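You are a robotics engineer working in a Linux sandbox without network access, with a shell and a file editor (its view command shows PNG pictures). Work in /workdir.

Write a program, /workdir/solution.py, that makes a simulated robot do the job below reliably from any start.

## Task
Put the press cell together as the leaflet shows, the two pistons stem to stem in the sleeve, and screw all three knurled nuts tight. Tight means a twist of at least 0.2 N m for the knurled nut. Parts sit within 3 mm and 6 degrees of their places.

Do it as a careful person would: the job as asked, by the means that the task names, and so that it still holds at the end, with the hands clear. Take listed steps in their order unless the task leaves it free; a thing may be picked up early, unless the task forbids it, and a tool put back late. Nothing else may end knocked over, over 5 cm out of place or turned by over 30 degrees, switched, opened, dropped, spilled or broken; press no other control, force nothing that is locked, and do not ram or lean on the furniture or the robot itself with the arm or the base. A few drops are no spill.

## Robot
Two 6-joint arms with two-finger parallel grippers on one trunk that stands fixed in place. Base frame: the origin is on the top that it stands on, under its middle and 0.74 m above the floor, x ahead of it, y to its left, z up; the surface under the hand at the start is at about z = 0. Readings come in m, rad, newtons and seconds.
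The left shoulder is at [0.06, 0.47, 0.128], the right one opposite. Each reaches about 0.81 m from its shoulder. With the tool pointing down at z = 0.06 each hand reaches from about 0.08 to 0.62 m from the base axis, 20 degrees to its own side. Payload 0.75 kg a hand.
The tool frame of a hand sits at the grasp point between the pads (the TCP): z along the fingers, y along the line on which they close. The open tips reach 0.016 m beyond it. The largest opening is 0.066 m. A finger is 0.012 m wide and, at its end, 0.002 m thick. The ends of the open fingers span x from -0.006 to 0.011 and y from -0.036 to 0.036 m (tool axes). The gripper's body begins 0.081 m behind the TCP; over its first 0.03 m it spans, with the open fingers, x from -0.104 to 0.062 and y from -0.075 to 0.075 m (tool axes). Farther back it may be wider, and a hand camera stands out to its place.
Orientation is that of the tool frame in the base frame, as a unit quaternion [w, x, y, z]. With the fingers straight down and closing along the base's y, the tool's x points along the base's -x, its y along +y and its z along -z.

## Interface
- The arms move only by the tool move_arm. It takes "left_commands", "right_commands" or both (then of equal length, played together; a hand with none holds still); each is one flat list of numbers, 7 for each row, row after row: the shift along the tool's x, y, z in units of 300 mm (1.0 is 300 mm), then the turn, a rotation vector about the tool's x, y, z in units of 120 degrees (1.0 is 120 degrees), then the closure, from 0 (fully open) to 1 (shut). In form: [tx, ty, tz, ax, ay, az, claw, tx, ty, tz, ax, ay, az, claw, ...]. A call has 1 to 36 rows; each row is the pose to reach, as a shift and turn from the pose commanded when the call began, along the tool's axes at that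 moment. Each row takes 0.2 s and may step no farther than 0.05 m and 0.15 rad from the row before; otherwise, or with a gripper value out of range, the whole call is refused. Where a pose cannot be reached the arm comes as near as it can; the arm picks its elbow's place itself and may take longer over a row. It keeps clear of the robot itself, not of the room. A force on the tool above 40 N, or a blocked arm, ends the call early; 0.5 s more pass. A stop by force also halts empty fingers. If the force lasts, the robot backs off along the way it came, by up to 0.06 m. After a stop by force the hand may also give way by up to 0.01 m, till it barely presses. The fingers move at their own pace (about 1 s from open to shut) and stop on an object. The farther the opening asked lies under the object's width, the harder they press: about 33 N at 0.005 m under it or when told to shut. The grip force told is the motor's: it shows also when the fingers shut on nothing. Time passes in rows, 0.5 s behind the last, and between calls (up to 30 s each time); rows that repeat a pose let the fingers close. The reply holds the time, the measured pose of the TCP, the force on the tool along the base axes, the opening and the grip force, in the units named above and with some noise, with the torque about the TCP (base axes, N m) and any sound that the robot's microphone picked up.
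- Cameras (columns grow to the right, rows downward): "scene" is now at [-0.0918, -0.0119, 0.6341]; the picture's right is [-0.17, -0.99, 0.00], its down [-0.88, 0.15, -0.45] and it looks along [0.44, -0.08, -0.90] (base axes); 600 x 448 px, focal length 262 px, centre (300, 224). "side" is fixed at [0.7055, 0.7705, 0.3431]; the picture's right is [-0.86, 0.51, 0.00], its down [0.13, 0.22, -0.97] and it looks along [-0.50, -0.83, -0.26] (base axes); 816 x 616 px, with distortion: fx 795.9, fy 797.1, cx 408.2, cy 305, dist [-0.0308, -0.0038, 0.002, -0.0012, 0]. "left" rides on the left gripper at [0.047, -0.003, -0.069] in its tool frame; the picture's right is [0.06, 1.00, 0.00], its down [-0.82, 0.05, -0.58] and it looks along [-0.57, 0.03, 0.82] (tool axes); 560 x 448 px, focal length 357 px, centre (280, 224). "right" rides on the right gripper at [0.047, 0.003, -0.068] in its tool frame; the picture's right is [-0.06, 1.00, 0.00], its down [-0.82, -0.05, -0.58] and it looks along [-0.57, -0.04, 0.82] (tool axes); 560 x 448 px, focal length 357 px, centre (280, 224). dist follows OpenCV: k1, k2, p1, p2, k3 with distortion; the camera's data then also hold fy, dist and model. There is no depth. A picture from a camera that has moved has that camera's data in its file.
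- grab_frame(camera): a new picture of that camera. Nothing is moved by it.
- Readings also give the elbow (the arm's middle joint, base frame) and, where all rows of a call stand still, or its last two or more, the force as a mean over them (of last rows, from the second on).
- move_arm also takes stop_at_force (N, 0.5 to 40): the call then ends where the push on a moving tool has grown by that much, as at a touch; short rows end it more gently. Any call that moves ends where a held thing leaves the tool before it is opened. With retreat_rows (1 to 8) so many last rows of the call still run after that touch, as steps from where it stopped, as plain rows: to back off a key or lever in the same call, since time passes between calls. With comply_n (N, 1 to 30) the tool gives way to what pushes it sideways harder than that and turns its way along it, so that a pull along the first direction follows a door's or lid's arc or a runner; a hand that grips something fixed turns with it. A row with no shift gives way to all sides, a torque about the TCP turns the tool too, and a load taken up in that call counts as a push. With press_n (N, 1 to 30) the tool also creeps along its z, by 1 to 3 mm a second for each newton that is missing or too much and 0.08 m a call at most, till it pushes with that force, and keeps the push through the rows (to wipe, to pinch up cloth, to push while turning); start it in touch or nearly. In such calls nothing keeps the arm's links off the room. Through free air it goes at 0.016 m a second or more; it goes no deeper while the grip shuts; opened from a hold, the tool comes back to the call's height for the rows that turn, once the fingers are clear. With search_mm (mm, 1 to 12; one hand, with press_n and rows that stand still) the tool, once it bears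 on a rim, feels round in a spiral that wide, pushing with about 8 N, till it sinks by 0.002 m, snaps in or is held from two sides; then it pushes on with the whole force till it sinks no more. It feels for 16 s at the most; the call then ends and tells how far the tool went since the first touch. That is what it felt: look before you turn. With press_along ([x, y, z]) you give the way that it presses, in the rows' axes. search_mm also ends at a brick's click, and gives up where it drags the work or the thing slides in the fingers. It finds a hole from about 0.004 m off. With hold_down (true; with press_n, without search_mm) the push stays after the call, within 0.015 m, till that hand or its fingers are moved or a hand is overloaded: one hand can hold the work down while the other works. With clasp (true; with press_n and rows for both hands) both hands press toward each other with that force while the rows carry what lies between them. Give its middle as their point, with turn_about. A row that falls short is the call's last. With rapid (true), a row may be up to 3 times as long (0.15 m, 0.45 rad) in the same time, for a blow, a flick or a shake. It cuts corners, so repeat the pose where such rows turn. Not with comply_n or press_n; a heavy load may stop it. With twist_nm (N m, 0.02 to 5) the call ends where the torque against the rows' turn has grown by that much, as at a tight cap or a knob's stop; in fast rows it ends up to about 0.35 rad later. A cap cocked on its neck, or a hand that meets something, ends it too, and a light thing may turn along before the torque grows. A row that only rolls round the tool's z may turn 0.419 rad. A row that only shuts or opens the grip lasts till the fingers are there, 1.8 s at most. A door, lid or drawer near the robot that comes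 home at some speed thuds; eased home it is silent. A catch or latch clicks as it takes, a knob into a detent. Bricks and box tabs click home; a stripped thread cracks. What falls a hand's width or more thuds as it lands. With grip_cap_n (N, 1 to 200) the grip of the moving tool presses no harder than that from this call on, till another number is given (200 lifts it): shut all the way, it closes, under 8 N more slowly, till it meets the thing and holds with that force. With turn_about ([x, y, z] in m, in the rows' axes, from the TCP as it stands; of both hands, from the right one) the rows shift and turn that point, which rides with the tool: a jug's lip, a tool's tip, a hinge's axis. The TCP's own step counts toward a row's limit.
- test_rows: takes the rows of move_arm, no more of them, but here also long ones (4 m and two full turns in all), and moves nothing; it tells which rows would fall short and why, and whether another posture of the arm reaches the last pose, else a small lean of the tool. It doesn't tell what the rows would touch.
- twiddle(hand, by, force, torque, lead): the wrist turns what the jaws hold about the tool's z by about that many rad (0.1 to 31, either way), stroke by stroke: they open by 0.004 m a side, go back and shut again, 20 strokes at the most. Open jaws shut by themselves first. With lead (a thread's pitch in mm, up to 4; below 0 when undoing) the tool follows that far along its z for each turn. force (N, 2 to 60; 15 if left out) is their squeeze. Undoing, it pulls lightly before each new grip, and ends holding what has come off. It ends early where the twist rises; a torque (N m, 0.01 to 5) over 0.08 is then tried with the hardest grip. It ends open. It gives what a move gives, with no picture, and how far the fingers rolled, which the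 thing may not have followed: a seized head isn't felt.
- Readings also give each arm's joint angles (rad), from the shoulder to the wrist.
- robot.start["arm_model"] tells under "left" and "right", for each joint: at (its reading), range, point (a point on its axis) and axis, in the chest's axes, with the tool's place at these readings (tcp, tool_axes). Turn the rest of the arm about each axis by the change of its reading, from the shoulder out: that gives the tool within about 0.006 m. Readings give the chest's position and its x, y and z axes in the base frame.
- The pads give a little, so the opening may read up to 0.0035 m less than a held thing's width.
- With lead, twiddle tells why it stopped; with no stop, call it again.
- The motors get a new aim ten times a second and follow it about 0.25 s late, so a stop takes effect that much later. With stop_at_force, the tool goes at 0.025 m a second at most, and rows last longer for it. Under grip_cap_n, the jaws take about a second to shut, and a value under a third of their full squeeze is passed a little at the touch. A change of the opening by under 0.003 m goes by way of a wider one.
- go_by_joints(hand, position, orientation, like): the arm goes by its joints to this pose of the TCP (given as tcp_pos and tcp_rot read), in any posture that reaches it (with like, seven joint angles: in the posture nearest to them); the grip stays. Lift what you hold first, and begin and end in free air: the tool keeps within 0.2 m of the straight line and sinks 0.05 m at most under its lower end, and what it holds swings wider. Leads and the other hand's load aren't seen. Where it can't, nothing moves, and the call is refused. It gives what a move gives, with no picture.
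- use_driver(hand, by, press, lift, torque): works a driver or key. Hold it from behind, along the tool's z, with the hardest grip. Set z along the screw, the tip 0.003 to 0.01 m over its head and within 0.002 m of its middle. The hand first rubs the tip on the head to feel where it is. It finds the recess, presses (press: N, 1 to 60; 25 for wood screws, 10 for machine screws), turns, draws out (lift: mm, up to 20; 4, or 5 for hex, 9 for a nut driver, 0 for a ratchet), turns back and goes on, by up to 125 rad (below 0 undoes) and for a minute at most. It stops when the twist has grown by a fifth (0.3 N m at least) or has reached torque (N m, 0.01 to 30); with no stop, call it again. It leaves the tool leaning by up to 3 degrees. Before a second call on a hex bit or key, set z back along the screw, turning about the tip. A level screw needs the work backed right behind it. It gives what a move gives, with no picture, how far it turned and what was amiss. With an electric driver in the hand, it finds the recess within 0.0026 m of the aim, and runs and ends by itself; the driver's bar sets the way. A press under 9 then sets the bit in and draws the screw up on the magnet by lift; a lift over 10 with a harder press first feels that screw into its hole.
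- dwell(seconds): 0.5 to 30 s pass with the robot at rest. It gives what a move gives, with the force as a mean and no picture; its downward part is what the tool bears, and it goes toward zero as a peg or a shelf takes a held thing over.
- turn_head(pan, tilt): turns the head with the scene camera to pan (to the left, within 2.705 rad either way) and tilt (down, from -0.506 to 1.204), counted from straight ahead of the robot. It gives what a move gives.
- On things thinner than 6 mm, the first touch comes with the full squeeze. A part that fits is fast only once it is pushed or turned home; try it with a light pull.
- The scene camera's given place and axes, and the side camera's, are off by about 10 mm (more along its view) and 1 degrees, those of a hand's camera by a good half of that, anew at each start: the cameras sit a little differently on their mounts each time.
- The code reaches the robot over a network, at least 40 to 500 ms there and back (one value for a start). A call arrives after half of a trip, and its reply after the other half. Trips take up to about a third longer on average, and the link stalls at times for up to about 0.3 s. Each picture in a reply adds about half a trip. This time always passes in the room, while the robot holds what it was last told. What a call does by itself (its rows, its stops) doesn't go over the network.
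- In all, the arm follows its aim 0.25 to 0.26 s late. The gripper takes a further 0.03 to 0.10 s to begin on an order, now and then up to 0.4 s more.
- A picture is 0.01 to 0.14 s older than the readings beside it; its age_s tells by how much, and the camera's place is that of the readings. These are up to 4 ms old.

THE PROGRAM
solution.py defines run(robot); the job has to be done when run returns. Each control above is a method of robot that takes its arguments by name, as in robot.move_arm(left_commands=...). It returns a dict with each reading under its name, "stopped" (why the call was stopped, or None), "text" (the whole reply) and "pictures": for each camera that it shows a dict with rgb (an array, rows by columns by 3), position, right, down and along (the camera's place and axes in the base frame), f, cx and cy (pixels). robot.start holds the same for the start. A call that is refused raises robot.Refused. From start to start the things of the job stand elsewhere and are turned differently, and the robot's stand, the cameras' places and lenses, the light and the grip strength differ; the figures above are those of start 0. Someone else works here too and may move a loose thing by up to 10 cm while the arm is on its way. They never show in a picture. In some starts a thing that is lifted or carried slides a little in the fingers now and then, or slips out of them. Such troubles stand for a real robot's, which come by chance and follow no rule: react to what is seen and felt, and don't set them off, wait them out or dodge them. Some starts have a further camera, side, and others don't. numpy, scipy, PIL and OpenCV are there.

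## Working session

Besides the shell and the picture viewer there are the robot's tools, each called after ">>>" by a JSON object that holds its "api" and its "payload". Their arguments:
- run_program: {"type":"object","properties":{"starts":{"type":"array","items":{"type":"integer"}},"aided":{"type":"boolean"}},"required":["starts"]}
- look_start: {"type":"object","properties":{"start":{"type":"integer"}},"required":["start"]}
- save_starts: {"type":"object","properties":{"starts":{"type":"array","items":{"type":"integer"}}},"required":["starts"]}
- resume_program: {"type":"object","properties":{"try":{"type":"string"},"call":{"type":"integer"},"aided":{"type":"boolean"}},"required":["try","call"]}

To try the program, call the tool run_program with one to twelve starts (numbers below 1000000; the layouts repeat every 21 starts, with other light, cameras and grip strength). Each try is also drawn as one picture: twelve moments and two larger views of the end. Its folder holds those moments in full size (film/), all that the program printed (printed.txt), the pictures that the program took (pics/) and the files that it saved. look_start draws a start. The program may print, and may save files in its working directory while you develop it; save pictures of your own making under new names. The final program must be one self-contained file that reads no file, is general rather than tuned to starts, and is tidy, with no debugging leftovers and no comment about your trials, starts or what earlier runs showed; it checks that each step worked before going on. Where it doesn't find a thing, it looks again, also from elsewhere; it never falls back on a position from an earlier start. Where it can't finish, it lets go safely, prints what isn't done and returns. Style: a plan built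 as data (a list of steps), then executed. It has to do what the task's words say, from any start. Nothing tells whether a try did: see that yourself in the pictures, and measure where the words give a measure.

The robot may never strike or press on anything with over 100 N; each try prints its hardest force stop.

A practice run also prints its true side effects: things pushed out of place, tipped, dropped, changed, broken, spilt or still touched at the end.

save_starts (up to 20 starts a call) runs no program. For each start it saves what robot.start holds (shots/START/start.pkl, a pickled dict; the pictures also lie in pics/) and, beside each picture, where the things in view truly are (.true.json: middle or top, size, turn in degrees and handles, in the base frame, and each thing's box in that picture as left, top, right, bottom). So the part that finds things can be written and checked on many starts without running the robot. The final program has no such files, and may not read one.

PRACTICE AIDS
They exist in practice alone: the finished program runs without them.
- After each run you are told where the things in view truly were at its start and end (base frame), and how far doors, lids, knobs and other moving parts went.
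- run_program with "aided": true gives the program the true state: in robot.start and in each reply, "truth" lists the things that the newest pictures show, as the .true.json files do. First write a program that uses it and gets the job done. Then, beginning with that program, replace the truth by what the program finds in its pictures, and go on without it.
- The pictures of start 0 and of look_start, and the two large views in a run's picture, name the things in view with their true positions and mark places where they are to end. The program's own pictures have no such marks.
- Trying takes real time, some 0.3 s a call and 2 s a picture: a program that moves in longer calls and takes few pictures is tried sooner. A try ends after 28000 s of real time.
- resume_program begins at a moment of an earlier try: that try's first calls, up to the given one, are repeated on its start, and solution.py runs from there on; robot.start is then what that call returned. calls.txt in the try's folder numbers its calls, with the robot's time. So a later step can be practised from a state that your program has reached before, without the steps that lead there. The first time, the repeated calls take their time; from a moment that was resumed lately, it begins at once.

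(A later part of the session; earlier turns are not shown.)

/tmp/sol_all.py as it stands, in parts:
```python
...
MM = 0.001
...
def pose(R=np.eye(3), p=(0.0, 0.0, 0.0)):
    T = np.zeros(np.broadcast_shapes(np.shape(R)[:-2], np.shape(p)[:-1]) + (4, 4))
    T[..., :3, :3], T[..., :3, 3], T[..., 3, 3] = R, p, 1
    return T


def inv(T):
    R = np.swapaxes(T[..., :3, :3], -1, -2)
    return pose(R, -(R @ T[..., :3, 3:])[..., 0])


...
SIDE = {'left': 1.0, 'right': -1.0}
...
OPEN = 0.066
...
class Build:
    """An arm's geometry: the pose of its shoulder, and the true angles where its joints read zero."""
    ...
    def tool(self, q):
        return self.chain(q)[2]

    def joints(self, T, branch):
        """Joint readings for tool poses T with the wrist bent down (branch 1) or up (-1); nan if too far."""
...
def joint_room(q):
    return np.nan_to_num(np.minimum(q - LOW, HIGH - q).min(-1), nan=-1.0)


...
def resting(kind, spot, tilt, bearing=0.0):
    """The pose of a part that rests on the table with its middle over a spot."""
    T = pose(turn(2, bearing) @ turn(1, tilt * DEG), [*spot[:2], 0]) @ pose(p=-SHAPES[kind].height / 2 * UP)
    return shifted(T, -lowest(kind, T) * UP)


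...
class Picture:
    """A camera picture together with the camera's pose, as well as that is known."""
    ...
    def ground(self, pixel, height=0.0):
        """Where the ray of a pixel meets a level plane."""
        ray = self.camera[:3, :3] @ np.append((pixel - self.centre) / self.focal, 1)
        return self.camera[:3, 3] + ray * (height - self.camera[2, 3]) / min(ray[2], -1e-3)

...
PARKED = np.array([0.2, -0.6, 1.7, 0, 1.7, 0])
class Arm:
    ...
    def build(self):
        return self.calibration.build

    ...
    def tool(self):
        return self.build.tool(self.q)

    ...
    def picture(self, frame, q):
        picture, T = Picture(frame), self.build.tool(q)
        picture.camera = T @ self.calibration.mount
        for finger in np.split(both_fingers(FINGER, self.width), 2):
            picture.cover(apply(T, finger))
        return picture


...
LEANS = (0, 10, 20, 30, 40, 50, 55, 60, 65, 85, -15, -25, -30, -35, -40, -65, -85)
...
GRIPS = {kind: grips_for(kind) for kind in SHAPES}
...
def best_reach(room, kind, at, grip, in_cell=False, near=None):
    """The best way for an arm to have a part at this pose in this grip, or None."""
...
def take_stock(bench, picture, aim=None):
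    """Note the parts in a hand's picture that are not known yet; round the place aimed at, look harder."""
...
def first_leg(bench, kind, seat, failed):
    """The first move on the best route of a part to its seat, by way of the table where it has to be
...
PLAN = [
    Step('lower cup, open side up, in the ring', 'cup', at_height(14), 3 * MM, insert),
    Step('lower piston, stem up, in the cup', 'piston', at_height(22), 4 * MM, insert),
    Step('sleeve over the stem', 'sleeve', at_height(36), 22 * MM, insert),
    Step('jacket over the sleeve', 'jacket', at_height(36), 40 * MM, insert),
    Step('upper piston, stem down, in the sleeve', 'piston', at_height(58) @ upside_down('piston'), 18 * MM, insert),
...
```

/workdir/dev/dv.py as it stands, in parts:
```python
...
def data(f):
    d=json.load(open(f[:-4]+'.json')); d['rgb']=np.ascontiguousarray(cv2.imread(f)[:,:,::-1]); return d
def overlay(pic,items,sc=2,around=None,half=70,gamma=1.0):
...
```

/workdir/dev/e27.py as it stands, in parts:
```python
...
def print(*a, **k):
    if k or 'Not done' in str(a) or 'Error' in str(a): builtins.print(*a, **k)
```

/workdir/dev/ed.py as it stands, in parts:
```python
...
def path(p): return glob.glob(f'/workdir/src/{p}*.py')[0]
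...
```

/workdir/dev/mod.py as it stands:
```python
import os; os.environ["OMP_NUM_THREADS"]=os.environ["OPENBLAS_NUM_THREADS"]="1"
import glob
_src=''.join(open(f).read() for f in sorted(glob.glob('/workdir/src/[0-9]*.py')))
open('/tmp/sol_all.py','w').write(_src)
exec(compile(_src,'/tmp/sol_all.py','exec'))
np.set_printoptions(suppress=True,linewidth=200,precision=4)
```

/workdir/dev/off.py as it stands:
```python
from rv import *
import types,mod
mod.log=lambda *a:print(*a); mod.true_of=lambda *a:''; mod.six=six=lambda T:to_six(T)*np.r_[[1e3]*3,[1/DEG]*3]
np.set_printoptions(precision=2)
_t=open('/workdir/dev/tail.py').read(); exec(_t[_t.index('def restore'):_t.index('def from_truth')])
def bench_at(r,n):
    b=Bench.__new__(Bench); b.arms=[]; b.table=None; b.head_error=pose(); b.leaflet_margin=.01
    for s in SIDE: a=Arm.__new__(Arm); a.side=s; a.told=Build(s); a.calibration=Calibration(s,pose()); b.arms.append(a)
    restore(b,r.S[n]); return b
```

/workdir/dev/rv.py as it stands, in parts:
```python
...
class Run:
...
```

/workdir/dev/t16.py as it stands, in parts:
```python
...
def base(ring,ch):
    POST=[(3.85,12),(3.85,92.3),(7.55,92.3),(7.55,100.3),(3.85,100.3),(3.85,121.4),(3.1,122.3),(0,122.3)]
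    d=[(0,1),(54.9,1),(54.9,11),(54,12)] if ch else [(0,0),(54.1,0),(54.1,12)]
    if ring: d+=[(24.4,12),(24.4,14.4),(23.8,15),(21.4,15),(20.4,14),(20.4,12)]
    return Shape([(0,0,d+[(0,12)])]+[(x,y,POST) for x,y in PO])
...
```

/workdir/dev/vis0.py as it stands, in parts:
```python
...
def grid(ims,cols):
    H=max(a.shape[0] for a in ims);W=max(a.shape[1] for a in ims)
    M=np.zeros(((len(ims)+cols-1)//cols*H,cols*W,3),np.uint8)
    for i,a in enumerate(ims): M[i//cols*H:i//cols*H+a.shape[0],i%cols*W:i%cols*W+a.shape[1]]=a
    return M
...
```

```bash
cd /workdir && cat dev/rv.py; cat mk.sh final.sh; cat src/40_vision.py
```

```text
from dv import *
KIND={'insulating cup':'cup','cell piston':'piston','pellet sleeve':'sleeve','steel jacket':'jacket','three-armed top plate':'plate','knurled nut':'nut'}
class Run:
    def __init__(s,name):
        s.dir=glob.glob(f'/workdir/runs/{name}*' if '_' not in name else f'/workdir/runs/{name}')[0]; s.S=pickle.load(open(s.dir+'/states.pkl','rb')); s.L={l['n']:l for l in map(json.loads,open(s.dir+'/log.jsonl'))}
        s.F={int(os.path.basename(f).split('_')[0]):f for f in glob.glob(s.dir+'/pics/*.png') if not os.path.basename(f).startswith('000')}
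        ns=[l['n'] for l in map(json.loads,open(s.dir+'/log.jsonl')) if l['call']=='grab_frame']; s.F=dict(zip(ns[::-1],[s.F[k] for k in sorted(s.F)[::-1]]))
    def pic(s,n):
        f=s.F[n]; h=f.split('_')[-1][:-4]; p=Picture(data(f)); p.side=h
        if h=='scene': return p
        a=s.S[n]['arms'][h=='right']; q=a['q']; T=Build(h,a['root'],a['zeros']).tool(q); p.camera=T@a['mount']; p.tool=T; p.arm=a
        for fi in np.split(both_fingers(FINGER,a['width']),2): p.cover(apply(T,fi))
        return p
    def parts(s,n): return [(SHAPES[d['kind']],d['pose']) for d in s.S[n]['parts']]
if __name__=='__main__':
    import sys
    r=Run(sys.argv[1]); ims=[]; sc=float(os.environ.get('SC',1))
    for n in map(int,sys.argv[2:]):
        p=r.pic(n); it=[(sh,T,(0,0,255)) for sh,T in r.parts(n) if point(inv(p.camera),T[:3,3])[2]>.03]+([(BASE,r.S[n]['base'],(0,255,0))] if r.S[n]['base'] is not None else [])
        a=overlay(p,[] if os.environ.get('RAW') else it,sc=sc,gamma=.8); cv2.putText(a,str(n),(4,16),0,.6,(0,255,255)); ims.append(a)
    cv2.imwrite('/workdir/v/a.png',grid(ims,int(os.environ.get('COLS',min(len(ims),max(1,int(3/sc)))))))
#!/bin/bash
cd /workdir; cat src/[0-9]*.py dev/tail.py "$@" > solution.py; python3 -m py_compile solution.py
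#!/bin/bash
cd /workdir; cat src/[0-9]*.py | grep -v '# dev$' > solution.py; python3 -m py_compile solution.py

# ---------------------------------------------------------------- measuring in pictures

LEVEL = np.eye(3)[:2]
# score: the share of the edge points that lie on an edge; weight: the pose's inverse covariance
Fit = namedtuple('Fit', 'pose score weight points', defaults=(0.0, np.zeros((6, 6)), 0))
SCORE = operator.attrgetter('score')


def tints(tone, among):
    """How much brighter and warmer each pixel is than the grey table, and whether it is free of green."""
    red, green, blue = np.moveaxis(np.log(tone + 1.0), -1, 0)
    plain = np.abs(green - (red + blue) / 2) < 0.045
    table = among & plain & (green > np.percentile(green[among], 70) - 0.25)
    return *(tint - np.median(tint[table] if table.any() else tint) for tint in (green, red - blue)), plain


class Picture:
    """A camera picture together with the camera's pose, as well as that is known."""

    def __init__(self, data):
        self.rgb = np.asarray(data['rgb'])
        self.focal, self.centre = data['f'], np.array([data['cx'], data['cy']]) - 0.5
        self.camera = rigid(pose(np.array([data['right'], data['down'], data['along']]).T, data['position']))
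        self.tone = cv2.GaussianBlur(np.sqrt(self.rgb.astype(np.float32) + 10) * 16, (0, 0), 0.7)
        self.grain = max(0.35, float(np.median(np.abs(self.tone[::3, 2:] - self.tone[::3, :-2]))) * 0.6)
        self.covered = np.zeros(self.rgb.shape[:2], np.uint8)
        self.solids = []                        # (shape, pose) of things that may stand in the way

    def pixels(self, points):
        seen = apply(inv(self.camera), points)
        return seen[..., :2] / np.maximum(seen[..., 2:], 1e-3) * self.focal + self.centre

    def ground(self, pixel, height=0.0):
        """Where the ray of a pixel meets a level plane."""
        ray = self.camera[:3, :3] @ np.append((pixel - self.centre) / self.focal, 1)
        return self.camera[:3, 3] + ray * (height - self.camera[2, 3]) / min(ray[2], -1e-3)

    def scale(self, at):
        """Pixels to the metre at a place."""
        return self.focal / max(0.05, point(inv(self.camera), at)[2])

    def cover(self, points, rim=4):
        """Leave out of all measuring what lies within the hull of these points."""
        points = points[apply(inv(self.camera), points)[:, 2] > 5 * MM]
        if len(points):
            hull = cv2.convexHull(self.pixels(points).round().astype(np.int32))
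            cv2.fillConvexPoly(self.covered, hull, 1)
            cv2.polylines(self.covered, [hull], True, 1, 2 * rim)

    def discount(self, shape, T):
        """Leave out of all measuring the edges of a thing that is known."""
        for pixel in self.outline(shape, T, spacing=1.0)[1].round().astype(int):
            cv2.circle(self.covered, pixel, 2, 1, -1)

    def shows(self, pixels):
        height, width = self.covered.shape
        x, y = np.clip(pixels, 0, (width - 1, height - 1)).round().astype(int).T
        return (x > 2) & (y > 2) & (x < width - 3) & (y < height - 3) & (self.covered[y, x] == 0)

    def outline(self, shape, T, spacing=2.5):
        """The edge points of a shape at pose T that show, their pixels and the normals there."""
        eye = self.camera[:3, 3]
        points, along = shape.edges(point(inv(T), eye), spacing / self.scale(T[:3, 3]))
        placed = apply(T, points)
        pixels = self.pixels(placed)
        tangent = self.pixels(apply(T, points + along * 1e-4)) - pixels
        shown = self.shows(pixels) & (norm(tangent, axis=1) > 2e-5 * self.scale(T[:3, 3]))
        shown[shown] = in_sight(placed[shown], eye, self.solids)
        normals = tangent[shown] @ [[0, 1], [-1, 0]] / norm(tangent[shown], axis=1, keepdims=True)
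        return points[shown], pixels[shown], normals

    def steps(self, pixels, normals, reach):
        """Offsets along the normals at which the colour steps, and how clearly (0 to 1)."""
        offsets = np.arange(-reach - 1, reach + 1.1, 0.5)
        profile = 0
        for aside in (-1, 0, 1):
            at = (pixels + aside * normals @ [[0, 1], [-1, 0]])[:, None] + offsets[:, None] * normals[:, None]
            profile = profile + cv2.remap(self.tone, at.astype(np.float32), None, cv2.INTER_CUBIC,
                                          borderMode=cv2.BORDER_REPLICATE) / 3
        slope = np.sqrt(((profile[:, 2:] - profile[:, :-2])**2).mean(2))
        a, b, c = slope[:, :-2], slope[:, 1:-1], slope[:, 2:]
        peak = (b > a) & (b >= c)
        return (offsets[2:-2] + peak * 0.25 * (a - c) / np.minimum(a - 2 * b + c, -1e-6),
                peak * b**3 / (b**3 + (3.5 * self.grain)**3))

    def fit(self, shape, T, spread, frame=None, widths=(2.5, 1.5, 1.0, 0.7), start=None):
        """Lay a shape onto the picture's edges.

        T is where it is expected and spread how far off that may be: three shifts and three turns
        in the given frame, or else in the shape's own. widths are the search widths (px).
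        """
        about = pose() if frame is None else inv(T) @ frame
        expected, T = T @ about, (T if start is None else start) @ about
        prior = np.diag(1 / np.square(spread))
        for width in widths:
            points, pixels, normals = self.outline(shape, T @ inv(about))
            if len(points) < 8:
                return Fit(expected @ inv(about))
            points = apply(inv(about), points)
            offsets, clear = self.steps(pixels, normals, int(2.5 * width + 1.5))
            for _ in range(4):
                misses = offsets - ((self.pixels(apply(T, points)) - pixels) * normals).sum(1)[:, None]
                pulls = clear * np.exp(-0.5 * (misses / width)**2)
                pull, miss = pulls.max(1), misses[np.arange(len(points)), pulls.argmax(1)]
                trust = pull / (pull + 0.3) / max(width, 1.0)**2
                relative = inv(self.camera) @ T
                seen = apply(relative, points)
                change = (np.c_[normals, -(normals * seen[:, :2]).sum(1) / seen[:, 2]]
                          * self.focal / seen[:, 2:]) @ relative[:3, :3]
                J = np.c_[change, np.cross(points, change)]
                weight, off = J.T @ (J * trust[:, None]), to_six(inv(expected) @ T)
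                held = prior * max(1.0, trust.sum() / 30)       # neighbouring points err together
                T = T @ from_six(np.linalg.solve(weight + held, J.T @ (trust * miss) - held @ off))
        score = pull.sum() / (len(pull) + 5) - 0.004 * off @ prior @ off
        return Fit(rigid(T @ inv(about)), score, weight, len(pull))

    def best_fit(self, shape, T, spread, frame=None, starts=()):
        """The best of several fits, also from a little aside in each way that the shape is free to move."""
        about = pose() if frame is None else inv(T) @ frame
        best = max((self.fit(shape, T, spread, frame, start=start) for start in [T, *starts]), key=SCORE)
        for _ in range(4):
            firmness, ways = np.linalg.eigh(best.weight * np.outer(spread, spread) / max(best.points, 1))
            hops = [way * spread * min(1.5, 1.1 / np.sqrt(firm)) * sign
                    for firm, way in zip(firmness, ways.T) for sign in (1, -1) if firm > 0.1]
            before, best = best, max([best] + [
                self.fit(shape, T, spread, frame, (1.0, 0.7), best.pose @ about @ from_six(hop) @ inv(about))
                for hop in hops], key=SCORE)
            if best.score < before.score + 0.01:
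                break
        return best

    def grain_lines(self):
        """The direction of the edge at each pixel, as a doubled angle, faded where there is none."""
        gx, gy = (cv2.Sobel(self.tone, -1, *order) / 8 for order in ((1, 0), (0, 1)))
        field = np.dstack([(gx * gx - gy * gy).mean(2), (2 * gx * gy).mean(2)])
        return field / (norm(field, axis=2, keepdims=True) + (3 * self.grain)**2)

    def tints(self):
        return tints(self.tone, self.covered == 0)

    def search(self, shape, poses, reach, axes=LEVEL, count=3):
        """Try each pose at all shifts within reach (m) along two axes; the poses that match best."""
        step = max(0.6 * MM, reach / 25, 0.8 / self.scale(poses[0][:3, 3]))
        field = cv2.GaussianBlur(self.grain_lines * (self.covered == 0)[..., None], (0, 0),
                                 min(2.5, 0.7 * step * self.scale(poses[0][:3, 3])))
        offsets = np.arange(-int(reach / step), int(reach / step) + 1) * step
        shifts = np.stack(np.meshgrid(offsets, offsets), -1).reshape(-1, 2) @ axes
        moves, found = (shifts @ self.camera[:3, :3]).astype(np.float32).T[..., None], []
        for T in poses:
            points, _, normals = self.outline(shape, T)
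            if len(points) < 8:
                continue
            some = slice(None, None, len(points) // 200 + 1)
            x, y, z = apply(inv(self.camera) @ T, points[some]).astype(np.float32).T[:, None] + moves
            zoom, (a, b) = self.focal / np.maximum(z, 1e-3), normals[some].T
            lines = cv2.remap(field, x * zoom + float(self.centre[0]), y * zoom + float(self.centre[1]),
                              cv2.INTER_LINEAR)
            votes = (lines[..., 0] @ (a * a - b * b) + lines[..., 1] @ (2 * a * b)) / (len(a) + 5)
            peaks = votes >= cv2.dilate(votes.reshape(len(offsets), -1), np.ones((5, 5))).ravel()
            found += [(votes[k], shifts[k], T) for k in np.flatnonzero(peaks)]
        return [shifted(T, by) for _, by, T in sorted(found, key=lambda peak: -peak[0])[:count]]

    def locate(self, shape, poses, reach, spread):
        """The best fit of a thing that stands on the table within reach of one of these poses."""
        starts = self.search(shape, poses, reach) or poses[:1]
        start = max(starts, key=lambda T: self.fit(shape, T, spread, pose(p=T[:3, 3])).score)
        return self.best_fit(shape, start, spread, pose(p=start[:3, 3]))

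    def track(self, shape, T, spread, frame=None):
        """The best fit of a thing that is expected at T."""
        starts = self.search(shape, [T], 2 * MM + 2 * max(spread[:3]), self.camera[:3, :2].T)
        return self.best_fit(shape, T, spread, pose(p=T[:3, 3]) if frame is None else frame, starts)
```

```bash
cd /workdir/dev && cat > p206.py <<'E'
from off import *
import time
r=Run('049_start206')
ks=sorted(r.S)
n=[k for k in ks if sum(d['seated'] for d in r.S[k]['parts'])==5][0]
b=bench_at(r,n)
for a in b.arms: print(a.side,(a.build.root[:3,3]-Build(a.side).root[:3,3])*1e3)
for p in b.parts: print(p.kind,p.seated,p.middle*1e3,p.pose[:3,2])
print('base',b.base[:3,3]*1e3, 'table',None if b.table is None else b.table.ravel())
part=[p for p in b.parts if p.kind=='cup' and not p.seated][0]
for xy in ((168,-420),(165,-423),(172,-418),(175,-425)):
  for tilt in (0,180):
    part.pose=resting('cup',np.array([*xy,0])*MM,tilt)
    print('==',xy,tilt)
    for arm in b.arms:
        room=b.room(arm,without=part,alone=True)
        print(arm.side,[(k//len(LEANS),LEANS[k%len(LEANS)],round(float(x.cost),1)) for k,g in enumerate(GRIPS['cup']) for x in [best_reach(room,'cup',part.pose,g)] if x])
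    try: first_leg(b,'cup',PLAN[5].seat,[])
    except Trouble as t: print(t)
E
timeout 500 python3 p206.py; cd ..; grep -n "" runs/048_start206/calls.txt | tail -150 | cut -c1-150 | head -160
```

```text
left [-0.13  1.73 -0.61]
right [-9.92 -1.61  0.42]
nut False [155.95 279.83   8.87] [-0. -0.  1.]
piston True [  87.46 -140.41   76.08] [-0. -0. -1.]
plate False [324.   154.39   5.84] [0. 0. 1.]
nut False [185.67 -77.23   8.85] [ 0. -0.  1.]
cup False [ 294.3  -117.1     6.08] [ 0. -0. -1.]
jacket True [  87.45 -140.42   51.08] [0. 0. 1.]
piston True [  87.45 -140.42   40.08] [0. 0. 1.]
cup True [  87.45 -140.43   20.08] [0. 0. 1.]
sleeve True [  87.46 -140.42   56.08] [0. 0. 1.]
nut False [372.26 -68.03   9.1 ] [-0. -0.  1.]
base [  87.45 -140.44    0.08] table [ 372.26  -68.03  324.    154.39  160.    470.     60.    470.    -32.5  -252.43   60.   -470.    160.   -470.  ]
== (168, -420) 0
left []
right [(0, -15, 2.7), (0, -25, 2.7), (0, -30, 2.7), (0, -35, 2.7), (0, -40, 2.7)]
leg cup [ 168. -420.    6.] right grip 0 -30 cost 3.1 2.7 31.7 (array([ 283.28, -114.98,   20.  ]), array([-0.55, -0.84,  0.  ]))
== (168, -420) 180
left []
right [(1, -15, 2.9), (1, -25, 2.9), (1, -30, 2.9), (1, -35, 2.8), (1, -40, 2.8)]
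leg cup [ 168. -420.    6.] right grip 1 -15 cost 3.1 2.8 0.0 None
== (165, -423) 0
left []
right [(0, -15, 2.7), (0, -25, 2.7), (0, -30, 2.7), (0, -35, 2.7), (0, -40, 2.7)]
leg cup [ 165. -423.    6.] right grip 0 -30 cost 3.1 2.7 31.7 (array([ 283.28, -114.98,   20.  ]), array([-0.55, -0.84,  0.  ]))
== (165, -423) 180
left []
right [(1, -15, 2.9), (1, -25, 2.9), (1, -30, 2.9), (1, -35, 2.8), (1, -40, 2.8)]
leg cup [ 165. -423.    6.] right grip 1 -15 cost 3.1 2.8 0.0 None
== (172, -418) 0
left []
right [(0, 20, 4.2), (0, 30, 3.0), (0, -15, 2.7), (0, -25, 2.7), (0, -30, 2.7), (0, -35, 2.7), (0, -40, 2.7)]
leg cup [ 172. -418.    6.] right grip 0 -30 cost 3.1 2.7 31.7 (array([ 283.28, -114.98,   20.  ]), array([-0.55, -0.84,  0.  ]))
== (172, -418) 180
left []
right [(1, 30, 3.2), (1, -15, 2.9), (1, -25, 2.9), (1, -30, 2.9), (1, -35, 2.8), (1, -40, 2.8)]
leg cup [ 172. -418.    6.] right grip 1 -15 cost 3.1 2.8 0.0 None
== (175, -425) 0
left []
right [(0, 20, 4.1), (0, 30, 3.0), (0, 40, 3.7), (0, -15, 2.7), (0, -25, 2.7), (0, -30, 2.7), (0, -35, 2.7), (0, -40, 2.7)]
leg cup [ 175. -425.    6.] right grip 0 -30 cost 3.1 2.7 31.7 (array([ 283.28, -114.98,   20.  ]), array([-0.55, -0.84,  0.  ]))
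== (175, -425) 180
left []
right [(1, 30, 3.2), (1, 40, 3.8), (1, -15, 2.9), (1, -25, 2.9), (1, -30, 2.9), (1, -35, 2.9), (1, -40, 2.8)]
leg cup [ 175. -425.    6.] right grip 1 -15 cost 3.1 2.8 0.0 None
229:229 545.0 s move_arm
230:230 546.9 s move_arm
231:231 547.1 s grab_frame
232:232 549.1 s move_arm
233:233 550.4 s go_by_joints
234:234 555.1 s move_arm
235:235 555.3 s grab_frame
236:236 558.7 s move_arm
237:237 558.9 s grab_frame
238:238 562.5 s move_arm
239:239 564.6 s move_arm
240:240 565.7 s move_arm
241:241 567.6 s move_arm
242:242 569.9 s move_arm
243:243 573.6 s move_arm
244:244 573.8 s grab_frame
245:245 585.2 s move_arm
246:246 586.3 s turn_head
247:247 586.5 s grab_frame
248:248 588.4 s turn_head
249:249 588.6 s grab_frame
250:250 594.8 s move_arm
251:251 594.9 s grab_frame
252:252 606.5 s move_arm
253:253 610.1 s move_arm
254:254 610.3 s grab_frame
255:255 618.1 s move_arm
256:256 621.5 s move_arm
257:257 621.7 s grab_frame
258:258 633.2 s move_arm
259:259 633.4 s grab_frame
260:260 639.9 s move_arm
261:261 640.1 s grab_frame
262:262 645.4 s move_arm
263:263 645.6 s grab_frame
264:264 655.6 s move_arm
265:265 657.3 s turn_head
266:266 657.5 s grab_frame
267:267 663.5 s move_arm
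268:268 663.7 s grab_frame
269:269 675.6 s move_arm
270:270 679.2 s move_arm
271:271 679.4 s grab_frame
272:272 686.0 s move_arm
273:273 686.2 s grab_frame
274:274 690.0 s move_arm
275:275 691.8 s turn_head
276:276 691.9 s grab_frame
277:277 700.6 s turn_head
278:278 700.8 s grab_frame
279:279 702.8 s turn_head
280:280 703.0 s grab_frame
281:281 709.1 s move_arm
282:282 709.3 s grab_frame
283:283 722.0 s move_arm
284:284 725.6 s move_arm
285:285 725.8 s grab_frame
286:286 731.5 s move_arm
287:287 731.6 s grab_frame
288:288 735.5 s move_arm
289:289 736.7 s turn_head
290:290 736.8 s grab_frame
291:291 745.6 s turn_head
292:292 745.7 s grab_frame
293:293 747.7 s turn_head
294:294 747.8 s grab_frame
295:295 754.0 s move_arm
296:296 754.1 s grab_frame
297:297 765.8 s move_arm
298:298 769.4 s move_arm
299:299 769.6 s grab_frame
300:300 777.3 s move_arm
301:301 780.8 s move_arm
302:302 781.0 s grab_frame
303:303 788.0 s move_arm
304:304 788.2 s grab_frame
305:305 794.1 s move_arm
306:306 794.3 s grab_frame
307:307 802.7 s move_arm
308:308 802.9 s grab_frame
309:309 811.9 s move_arm
310:310 813.7 s turn_head
311:311 813.8 s grab_frame
312:312 820.4 s move_arm
313:313 820.5 s grab_frame
314:314 827.8 s move_arm
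315:315 828.0 s grab_frame
316:316 839.2 s move_arm
317:317 842.8 s move_arm
318:318 842.9 s grab_frame
319:319 850.2 s move_arm
320:320 853.6 s move_arm
321:321 853.7 s grab_frame
322:322 863.2 s move_arm
323:323 863.4 s grab_frame
324:324 868.5 s move_arm
325:325 868.6 s grab_frame
326:326 875.0 s move_arm
327:327 877.4 s turn_head
328:328 877.5 s grab_frame
329:329 881.3 s move_arm
330:330 881.4 s grab_frame
331:331 888.0 s move_arm
332:332 891.5 s move_arm
333:333 891.7 s grab_frame
334:334 896.3 s move_arm
335:335 896.5 s grab_frame
336:336 902.7 s move_arm
337:337 906.6 s move_arm
338:338 906.8 s grab_frame
339:339 910.9 s move_arm
340:340 911.1 s grab_frame
341:341 917.6 s move_arm
342:342 917.8 s grab_frame
343:343 924.5 s move_arm
344:344 926.3 s turn_head
345:345 926.4 s grab_frame
346:346 931.4 s move_arm
347:347 931.5 s grab_frame
348:348 936.8 s move_arm
349:349 936.9 s grab_frame
350:350 943.2 s move_arm
351:351 944.5 s go_by_joints
352:352 948.2 s move_arm
353:353 948.4 s grab_frame
354:354 951.8 s move_arm
355:355 953.1 s go_by_joints
356:356 960.1 s move_arm
357:357 964.8 s move_arm
358:358 965.0 s grab_frame
359:359 971.3 s move_arm
360:360 971.5 s grab_frame
361:361 977.2 s move_arm
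362:362 977.4 s grab_frame
363:363 1014.7 s move_arm
364:364 1020.0 s move_arm
365:365 1020.2 s grab_frame
366:366 1022.4 s move_arm
367:367 1022.6 s grab_frame
368:368 1030.6 s move_arm
369:369 1031.7 s move_arm
370:370 1031.8 s grab_frame
371:371 1038.7 s move_arm
372:372 1045.8 s move_arm
373:373 1046.0 s grab_frame
374:374 1053.6 s move_arm
375:375 1053.8 s grab_frame
376:376 1060.5 s move_arm
377:377 1060.6 s grab_frame
378:378 1098.2 s move_arm
```

```bash
cd /workdir; ls runs/048_start206/pics | grep png | awk -F_ '$1>=195' | tr '\n' ' '; echo; cat runs/048_start206/pics/251*.json; echo; cat dev/dv.py; sed -n 190,230p runs/048_start206/calls.txt | tr '\n' ';'
```

```text
195_right.png 197_right.png 205_right.png 207_right.png 209_right.png 213_right.png 216_right.png 218_right.png 220_right.png 229_right.png 233_left.png 235_left.png 240_left.png 243_left.png 245_left.png 255_right.png 259_right.png 265_right.png 268_right.png 272_right.png 274_right.png 282_right.png 285_scene.png 287_scene.png 289_left.png 292_right.png 296_left.png 298_left.png 300_left.png 302_left.png 306_scene.png 308_left.png 311_right.png 313_right.png 316_scene.png 318_scene.png 320_scene.png 322_left.png 325_right.png 327_right.png 330_scene.png 332_scene.png 334_scene.png 336_left.png 339_right.png 342_left.png 345_left.png 347_left.png 349_left.png 352_scene.png 354_left.png 356_left.png 359_right.png 362_left.png 365_left.png 367_left.png 370_scene.png 372_right.png 375_left.png 377_left.png 380_right.png 382_right.png 384_right.png 388_scene.png 390_left.png 392_left.png 396_left.png 401_right.png 403_right.png 406_right.png 409_left.png 411_left.png 415_left.png 418_right.png 420_right.png 422_right.png 

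from mod import *
import json,glob,os,pickle,lib0,vis0
from vis0 import grid
def data(f):
    d=json.load(open(f[:-4]+'.json')); d['rgb']=np.ascontiguousarray(cv2.imread(f)[:,:,::-1]); return d
def overlay(pic,items,sc=2,around=None,half=70,gamma=1.0):
    a=(255*(pic.rgb[:,:,::-1]/255.)**gamma).astype(np.uint8); x0=y0=0
    if around is not None:
        c=pic.pixels(np.array(around)[None])[0].astype(int); c=np.clip(c,0,[559,447]); a=np.pad(a,((half,half),(half,half),(0,0)))[c[1]:c[1]+2*half,c[0]:c[0]+2*half]; x0,y0=c-half
    a=cv2.resize(a,None,fx=sc,fy=sc,interpolation=cv2.INTER_CUBIC)
    for shape,T,col in items:
        for x,y in (pic.outline(shape,T,3)[1]-(x0,y0)+.5)*sc-.5: cv2.circle(a,(int(round(x)),int(round(y))),0 if sc<2.5 else 1,col,-1)
    return a
190 459.7 s move_arm;191 460.8 s move_arm;192 461.8 s move_arm;193 464.3 s move_arm;194 468.3 s move_arm;195 468.4 s grab_frame;196 482.7 s move_arm;197 486.6 s move_arm;198 486.8 s grab_frame;199 489.7 s move_arm;200 489.8 s grab_frame;201 492.5 s move_arm;202 494.0 s move_arm;203 495.4 s move_arm;204 496.9 s move_arm;205 497.1 s grab_frame;206 498.7 s move_arm;207 500.6 s move_arm;208 500.7 s grab_frame;209 506.2 s move_arm;210 506.4 s grab_frame;211 508.9 s move_arm;212 510.4 s move_arm;213 511.9 s move_arm;214 513.0 s move_arm;215 514.0 s move_arm;216 516.1 s move_arm;217 522.9 s move_arm;218 526.8 s move_arm;219 527.0 s grab_frame;220 530.1 s move_arm;221 531.5 s go_by_joints;222 535.9 s move_arm;223 536.1 s grab_frame;224 538.8 s move_arm;225 540.4 s move_arm;226 541.9 s move_arm;227 543.4 s move_arm;228 543.5 s grab_frame;229 545.0 s move_arm;230 546.9 s move_arm;cat: 'runs/048_start206/pics/251*.json': No such file or directory
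```

```bash
cd /workdir/dev && cat > r206.py <<'E'
from off import *
import sys
r=Run('049_start206')
ks=sorted(r.S)
n=[k for k in ks if sum(d['seated'] for d in r.S[k]['parts'])==5][0]
def fresh():
    b=bench_at(r,n); b.parts=[p for p in b.parts if not (p.kind=='cup' and not p.seated)]; return b
def load(b,f):
    side=f.split('_')[-1][:-4]; fr=data(f)
    if side=='scene':
        p=Picture(fr); p.camera=p.camera@b.head_error; return None,p
    arm=b.arms[side=='right']
    f0=sorted(glob.glob(f'/workdir/runs/048_start206/pics/000_{side}.png'))[0]
    return arm,fr
b=fresh()
# told mount from the dev run
told={}
for k in sorted(r.F):
    s=r.F[k].split('_')[-1][:-4]
    if s in SIDE and s not in told and k in r.S and k>20:
        q=r.S[k]['arms'][s=='right']['q']; told[s]=(inv(Build(s).tool(q))@Picture(data(r.F[k])).camera)
def pic(b,f):
    s=f.split('_')[-1][:-4]; fr=data(f); arm=b.arms[s=='right']
    T=Picture(fr).camera@inv(told[s])
    qs=[arm.told.joints(T,br) for br in (1,-1)]
    qs=[q for q in qs if np.isfinite(q).all() and joint_room(q).min()>-.01]
    q=min(qs,key=lambda q:abs(q[3]))
    for a in b.arms: a.q=PARKED.copy(); a.width=OPEN; a.part=None
    arm.q=q
    return arm,arm.picture(fr,q)
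if __name__=='__main__':
  ims=[]
  for f in sorted(glob.glob('/workdir/runs/048_start206/pics/*.png')):
    k=int(os.path.basename(f).split('_')[0])
    if k<int(sys.argv[1]) or k>int(sys.argv[2]) or 'scene' in f or 'side' in f: continue
    b=fresh(); arm,p=pic(b,f); aim=p.ground(np.array([280,224-61.]),.008)
    print('##',os.path.basename(f),'aim',aim*1e3)
    take_stock(b,p,aim)
    it=[(x.shape,x.pose,(0,0,255)) for x in b.parts if x.kind=='cup' and not x.seated]
    a=overlay(p,it,sc=1,gamma=.9); a[p.covered>0]=(a[p.covered>0]*[1,.7,.7]).astype(np.uint8); cv2.putText(a,str(k),(4,16),0,.6,(0,255,255)); ims.append(cv2.resize(a,None,fx=.6,fy=.6,interpolation=cv2.INTER_AREA))
  cv2.imwrite('/workdir/v/a.png',grid(ims,5))
E
timeout 550 python3 r206.py 283 350 2>&1 | cut -c1-200
```

```text
## 289_left.png aim [-197.86  551.3     8.  ]
## 292_right.png aim [ 171.45 -416.08    8.  ]
## 296_left.png aim [212.16 547.4    8.  ]
## 298_left.png aim [ 69.18 776.3    8.  ]
## 300_left.png aim [389.64 541.11   8.  ]
## 302_left.png aim [297.31 544.98   8.  ]
## 308_left.png aim [-194.62  542.13    8.  ]
## 311_right.png aim [ 172.75 -426.85    8.  ]
found cup [ 160.07 -420.76    6.06] tilt 180 cup-1:0.55/19 
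## 313_right.png aim [ 160.88 -419.4     8.  ]
## 322_left.png aim [-186.7  552.1    8. ]
## 325_right.png aim [ 173.57 -417.5     8.  ]
found cup [ 161.72 -425.24    5.85] tilt 180 cup-1:0.57/18 
## 327_right.png aim [ 162.03 -424.12    8.  ]
found cup [ 159.73 -421.59    5.97] tilt 180 cup-1:0.53/19 cup-1:0.53/18 
## 336_left.png aim [-188.64  553.71    8.  ]
## 339_right.png aim [ 172.03 -417.97    8.  ]
## 342_left.png aim [214.06 547.59   8.  ]
## 345_left.png aim [395.32 541.69   8.  ]
## 347_left.png aim [477.43 541.88   8.  ]
## 349_left.png aim [302.7  545.73   8.  ]
```

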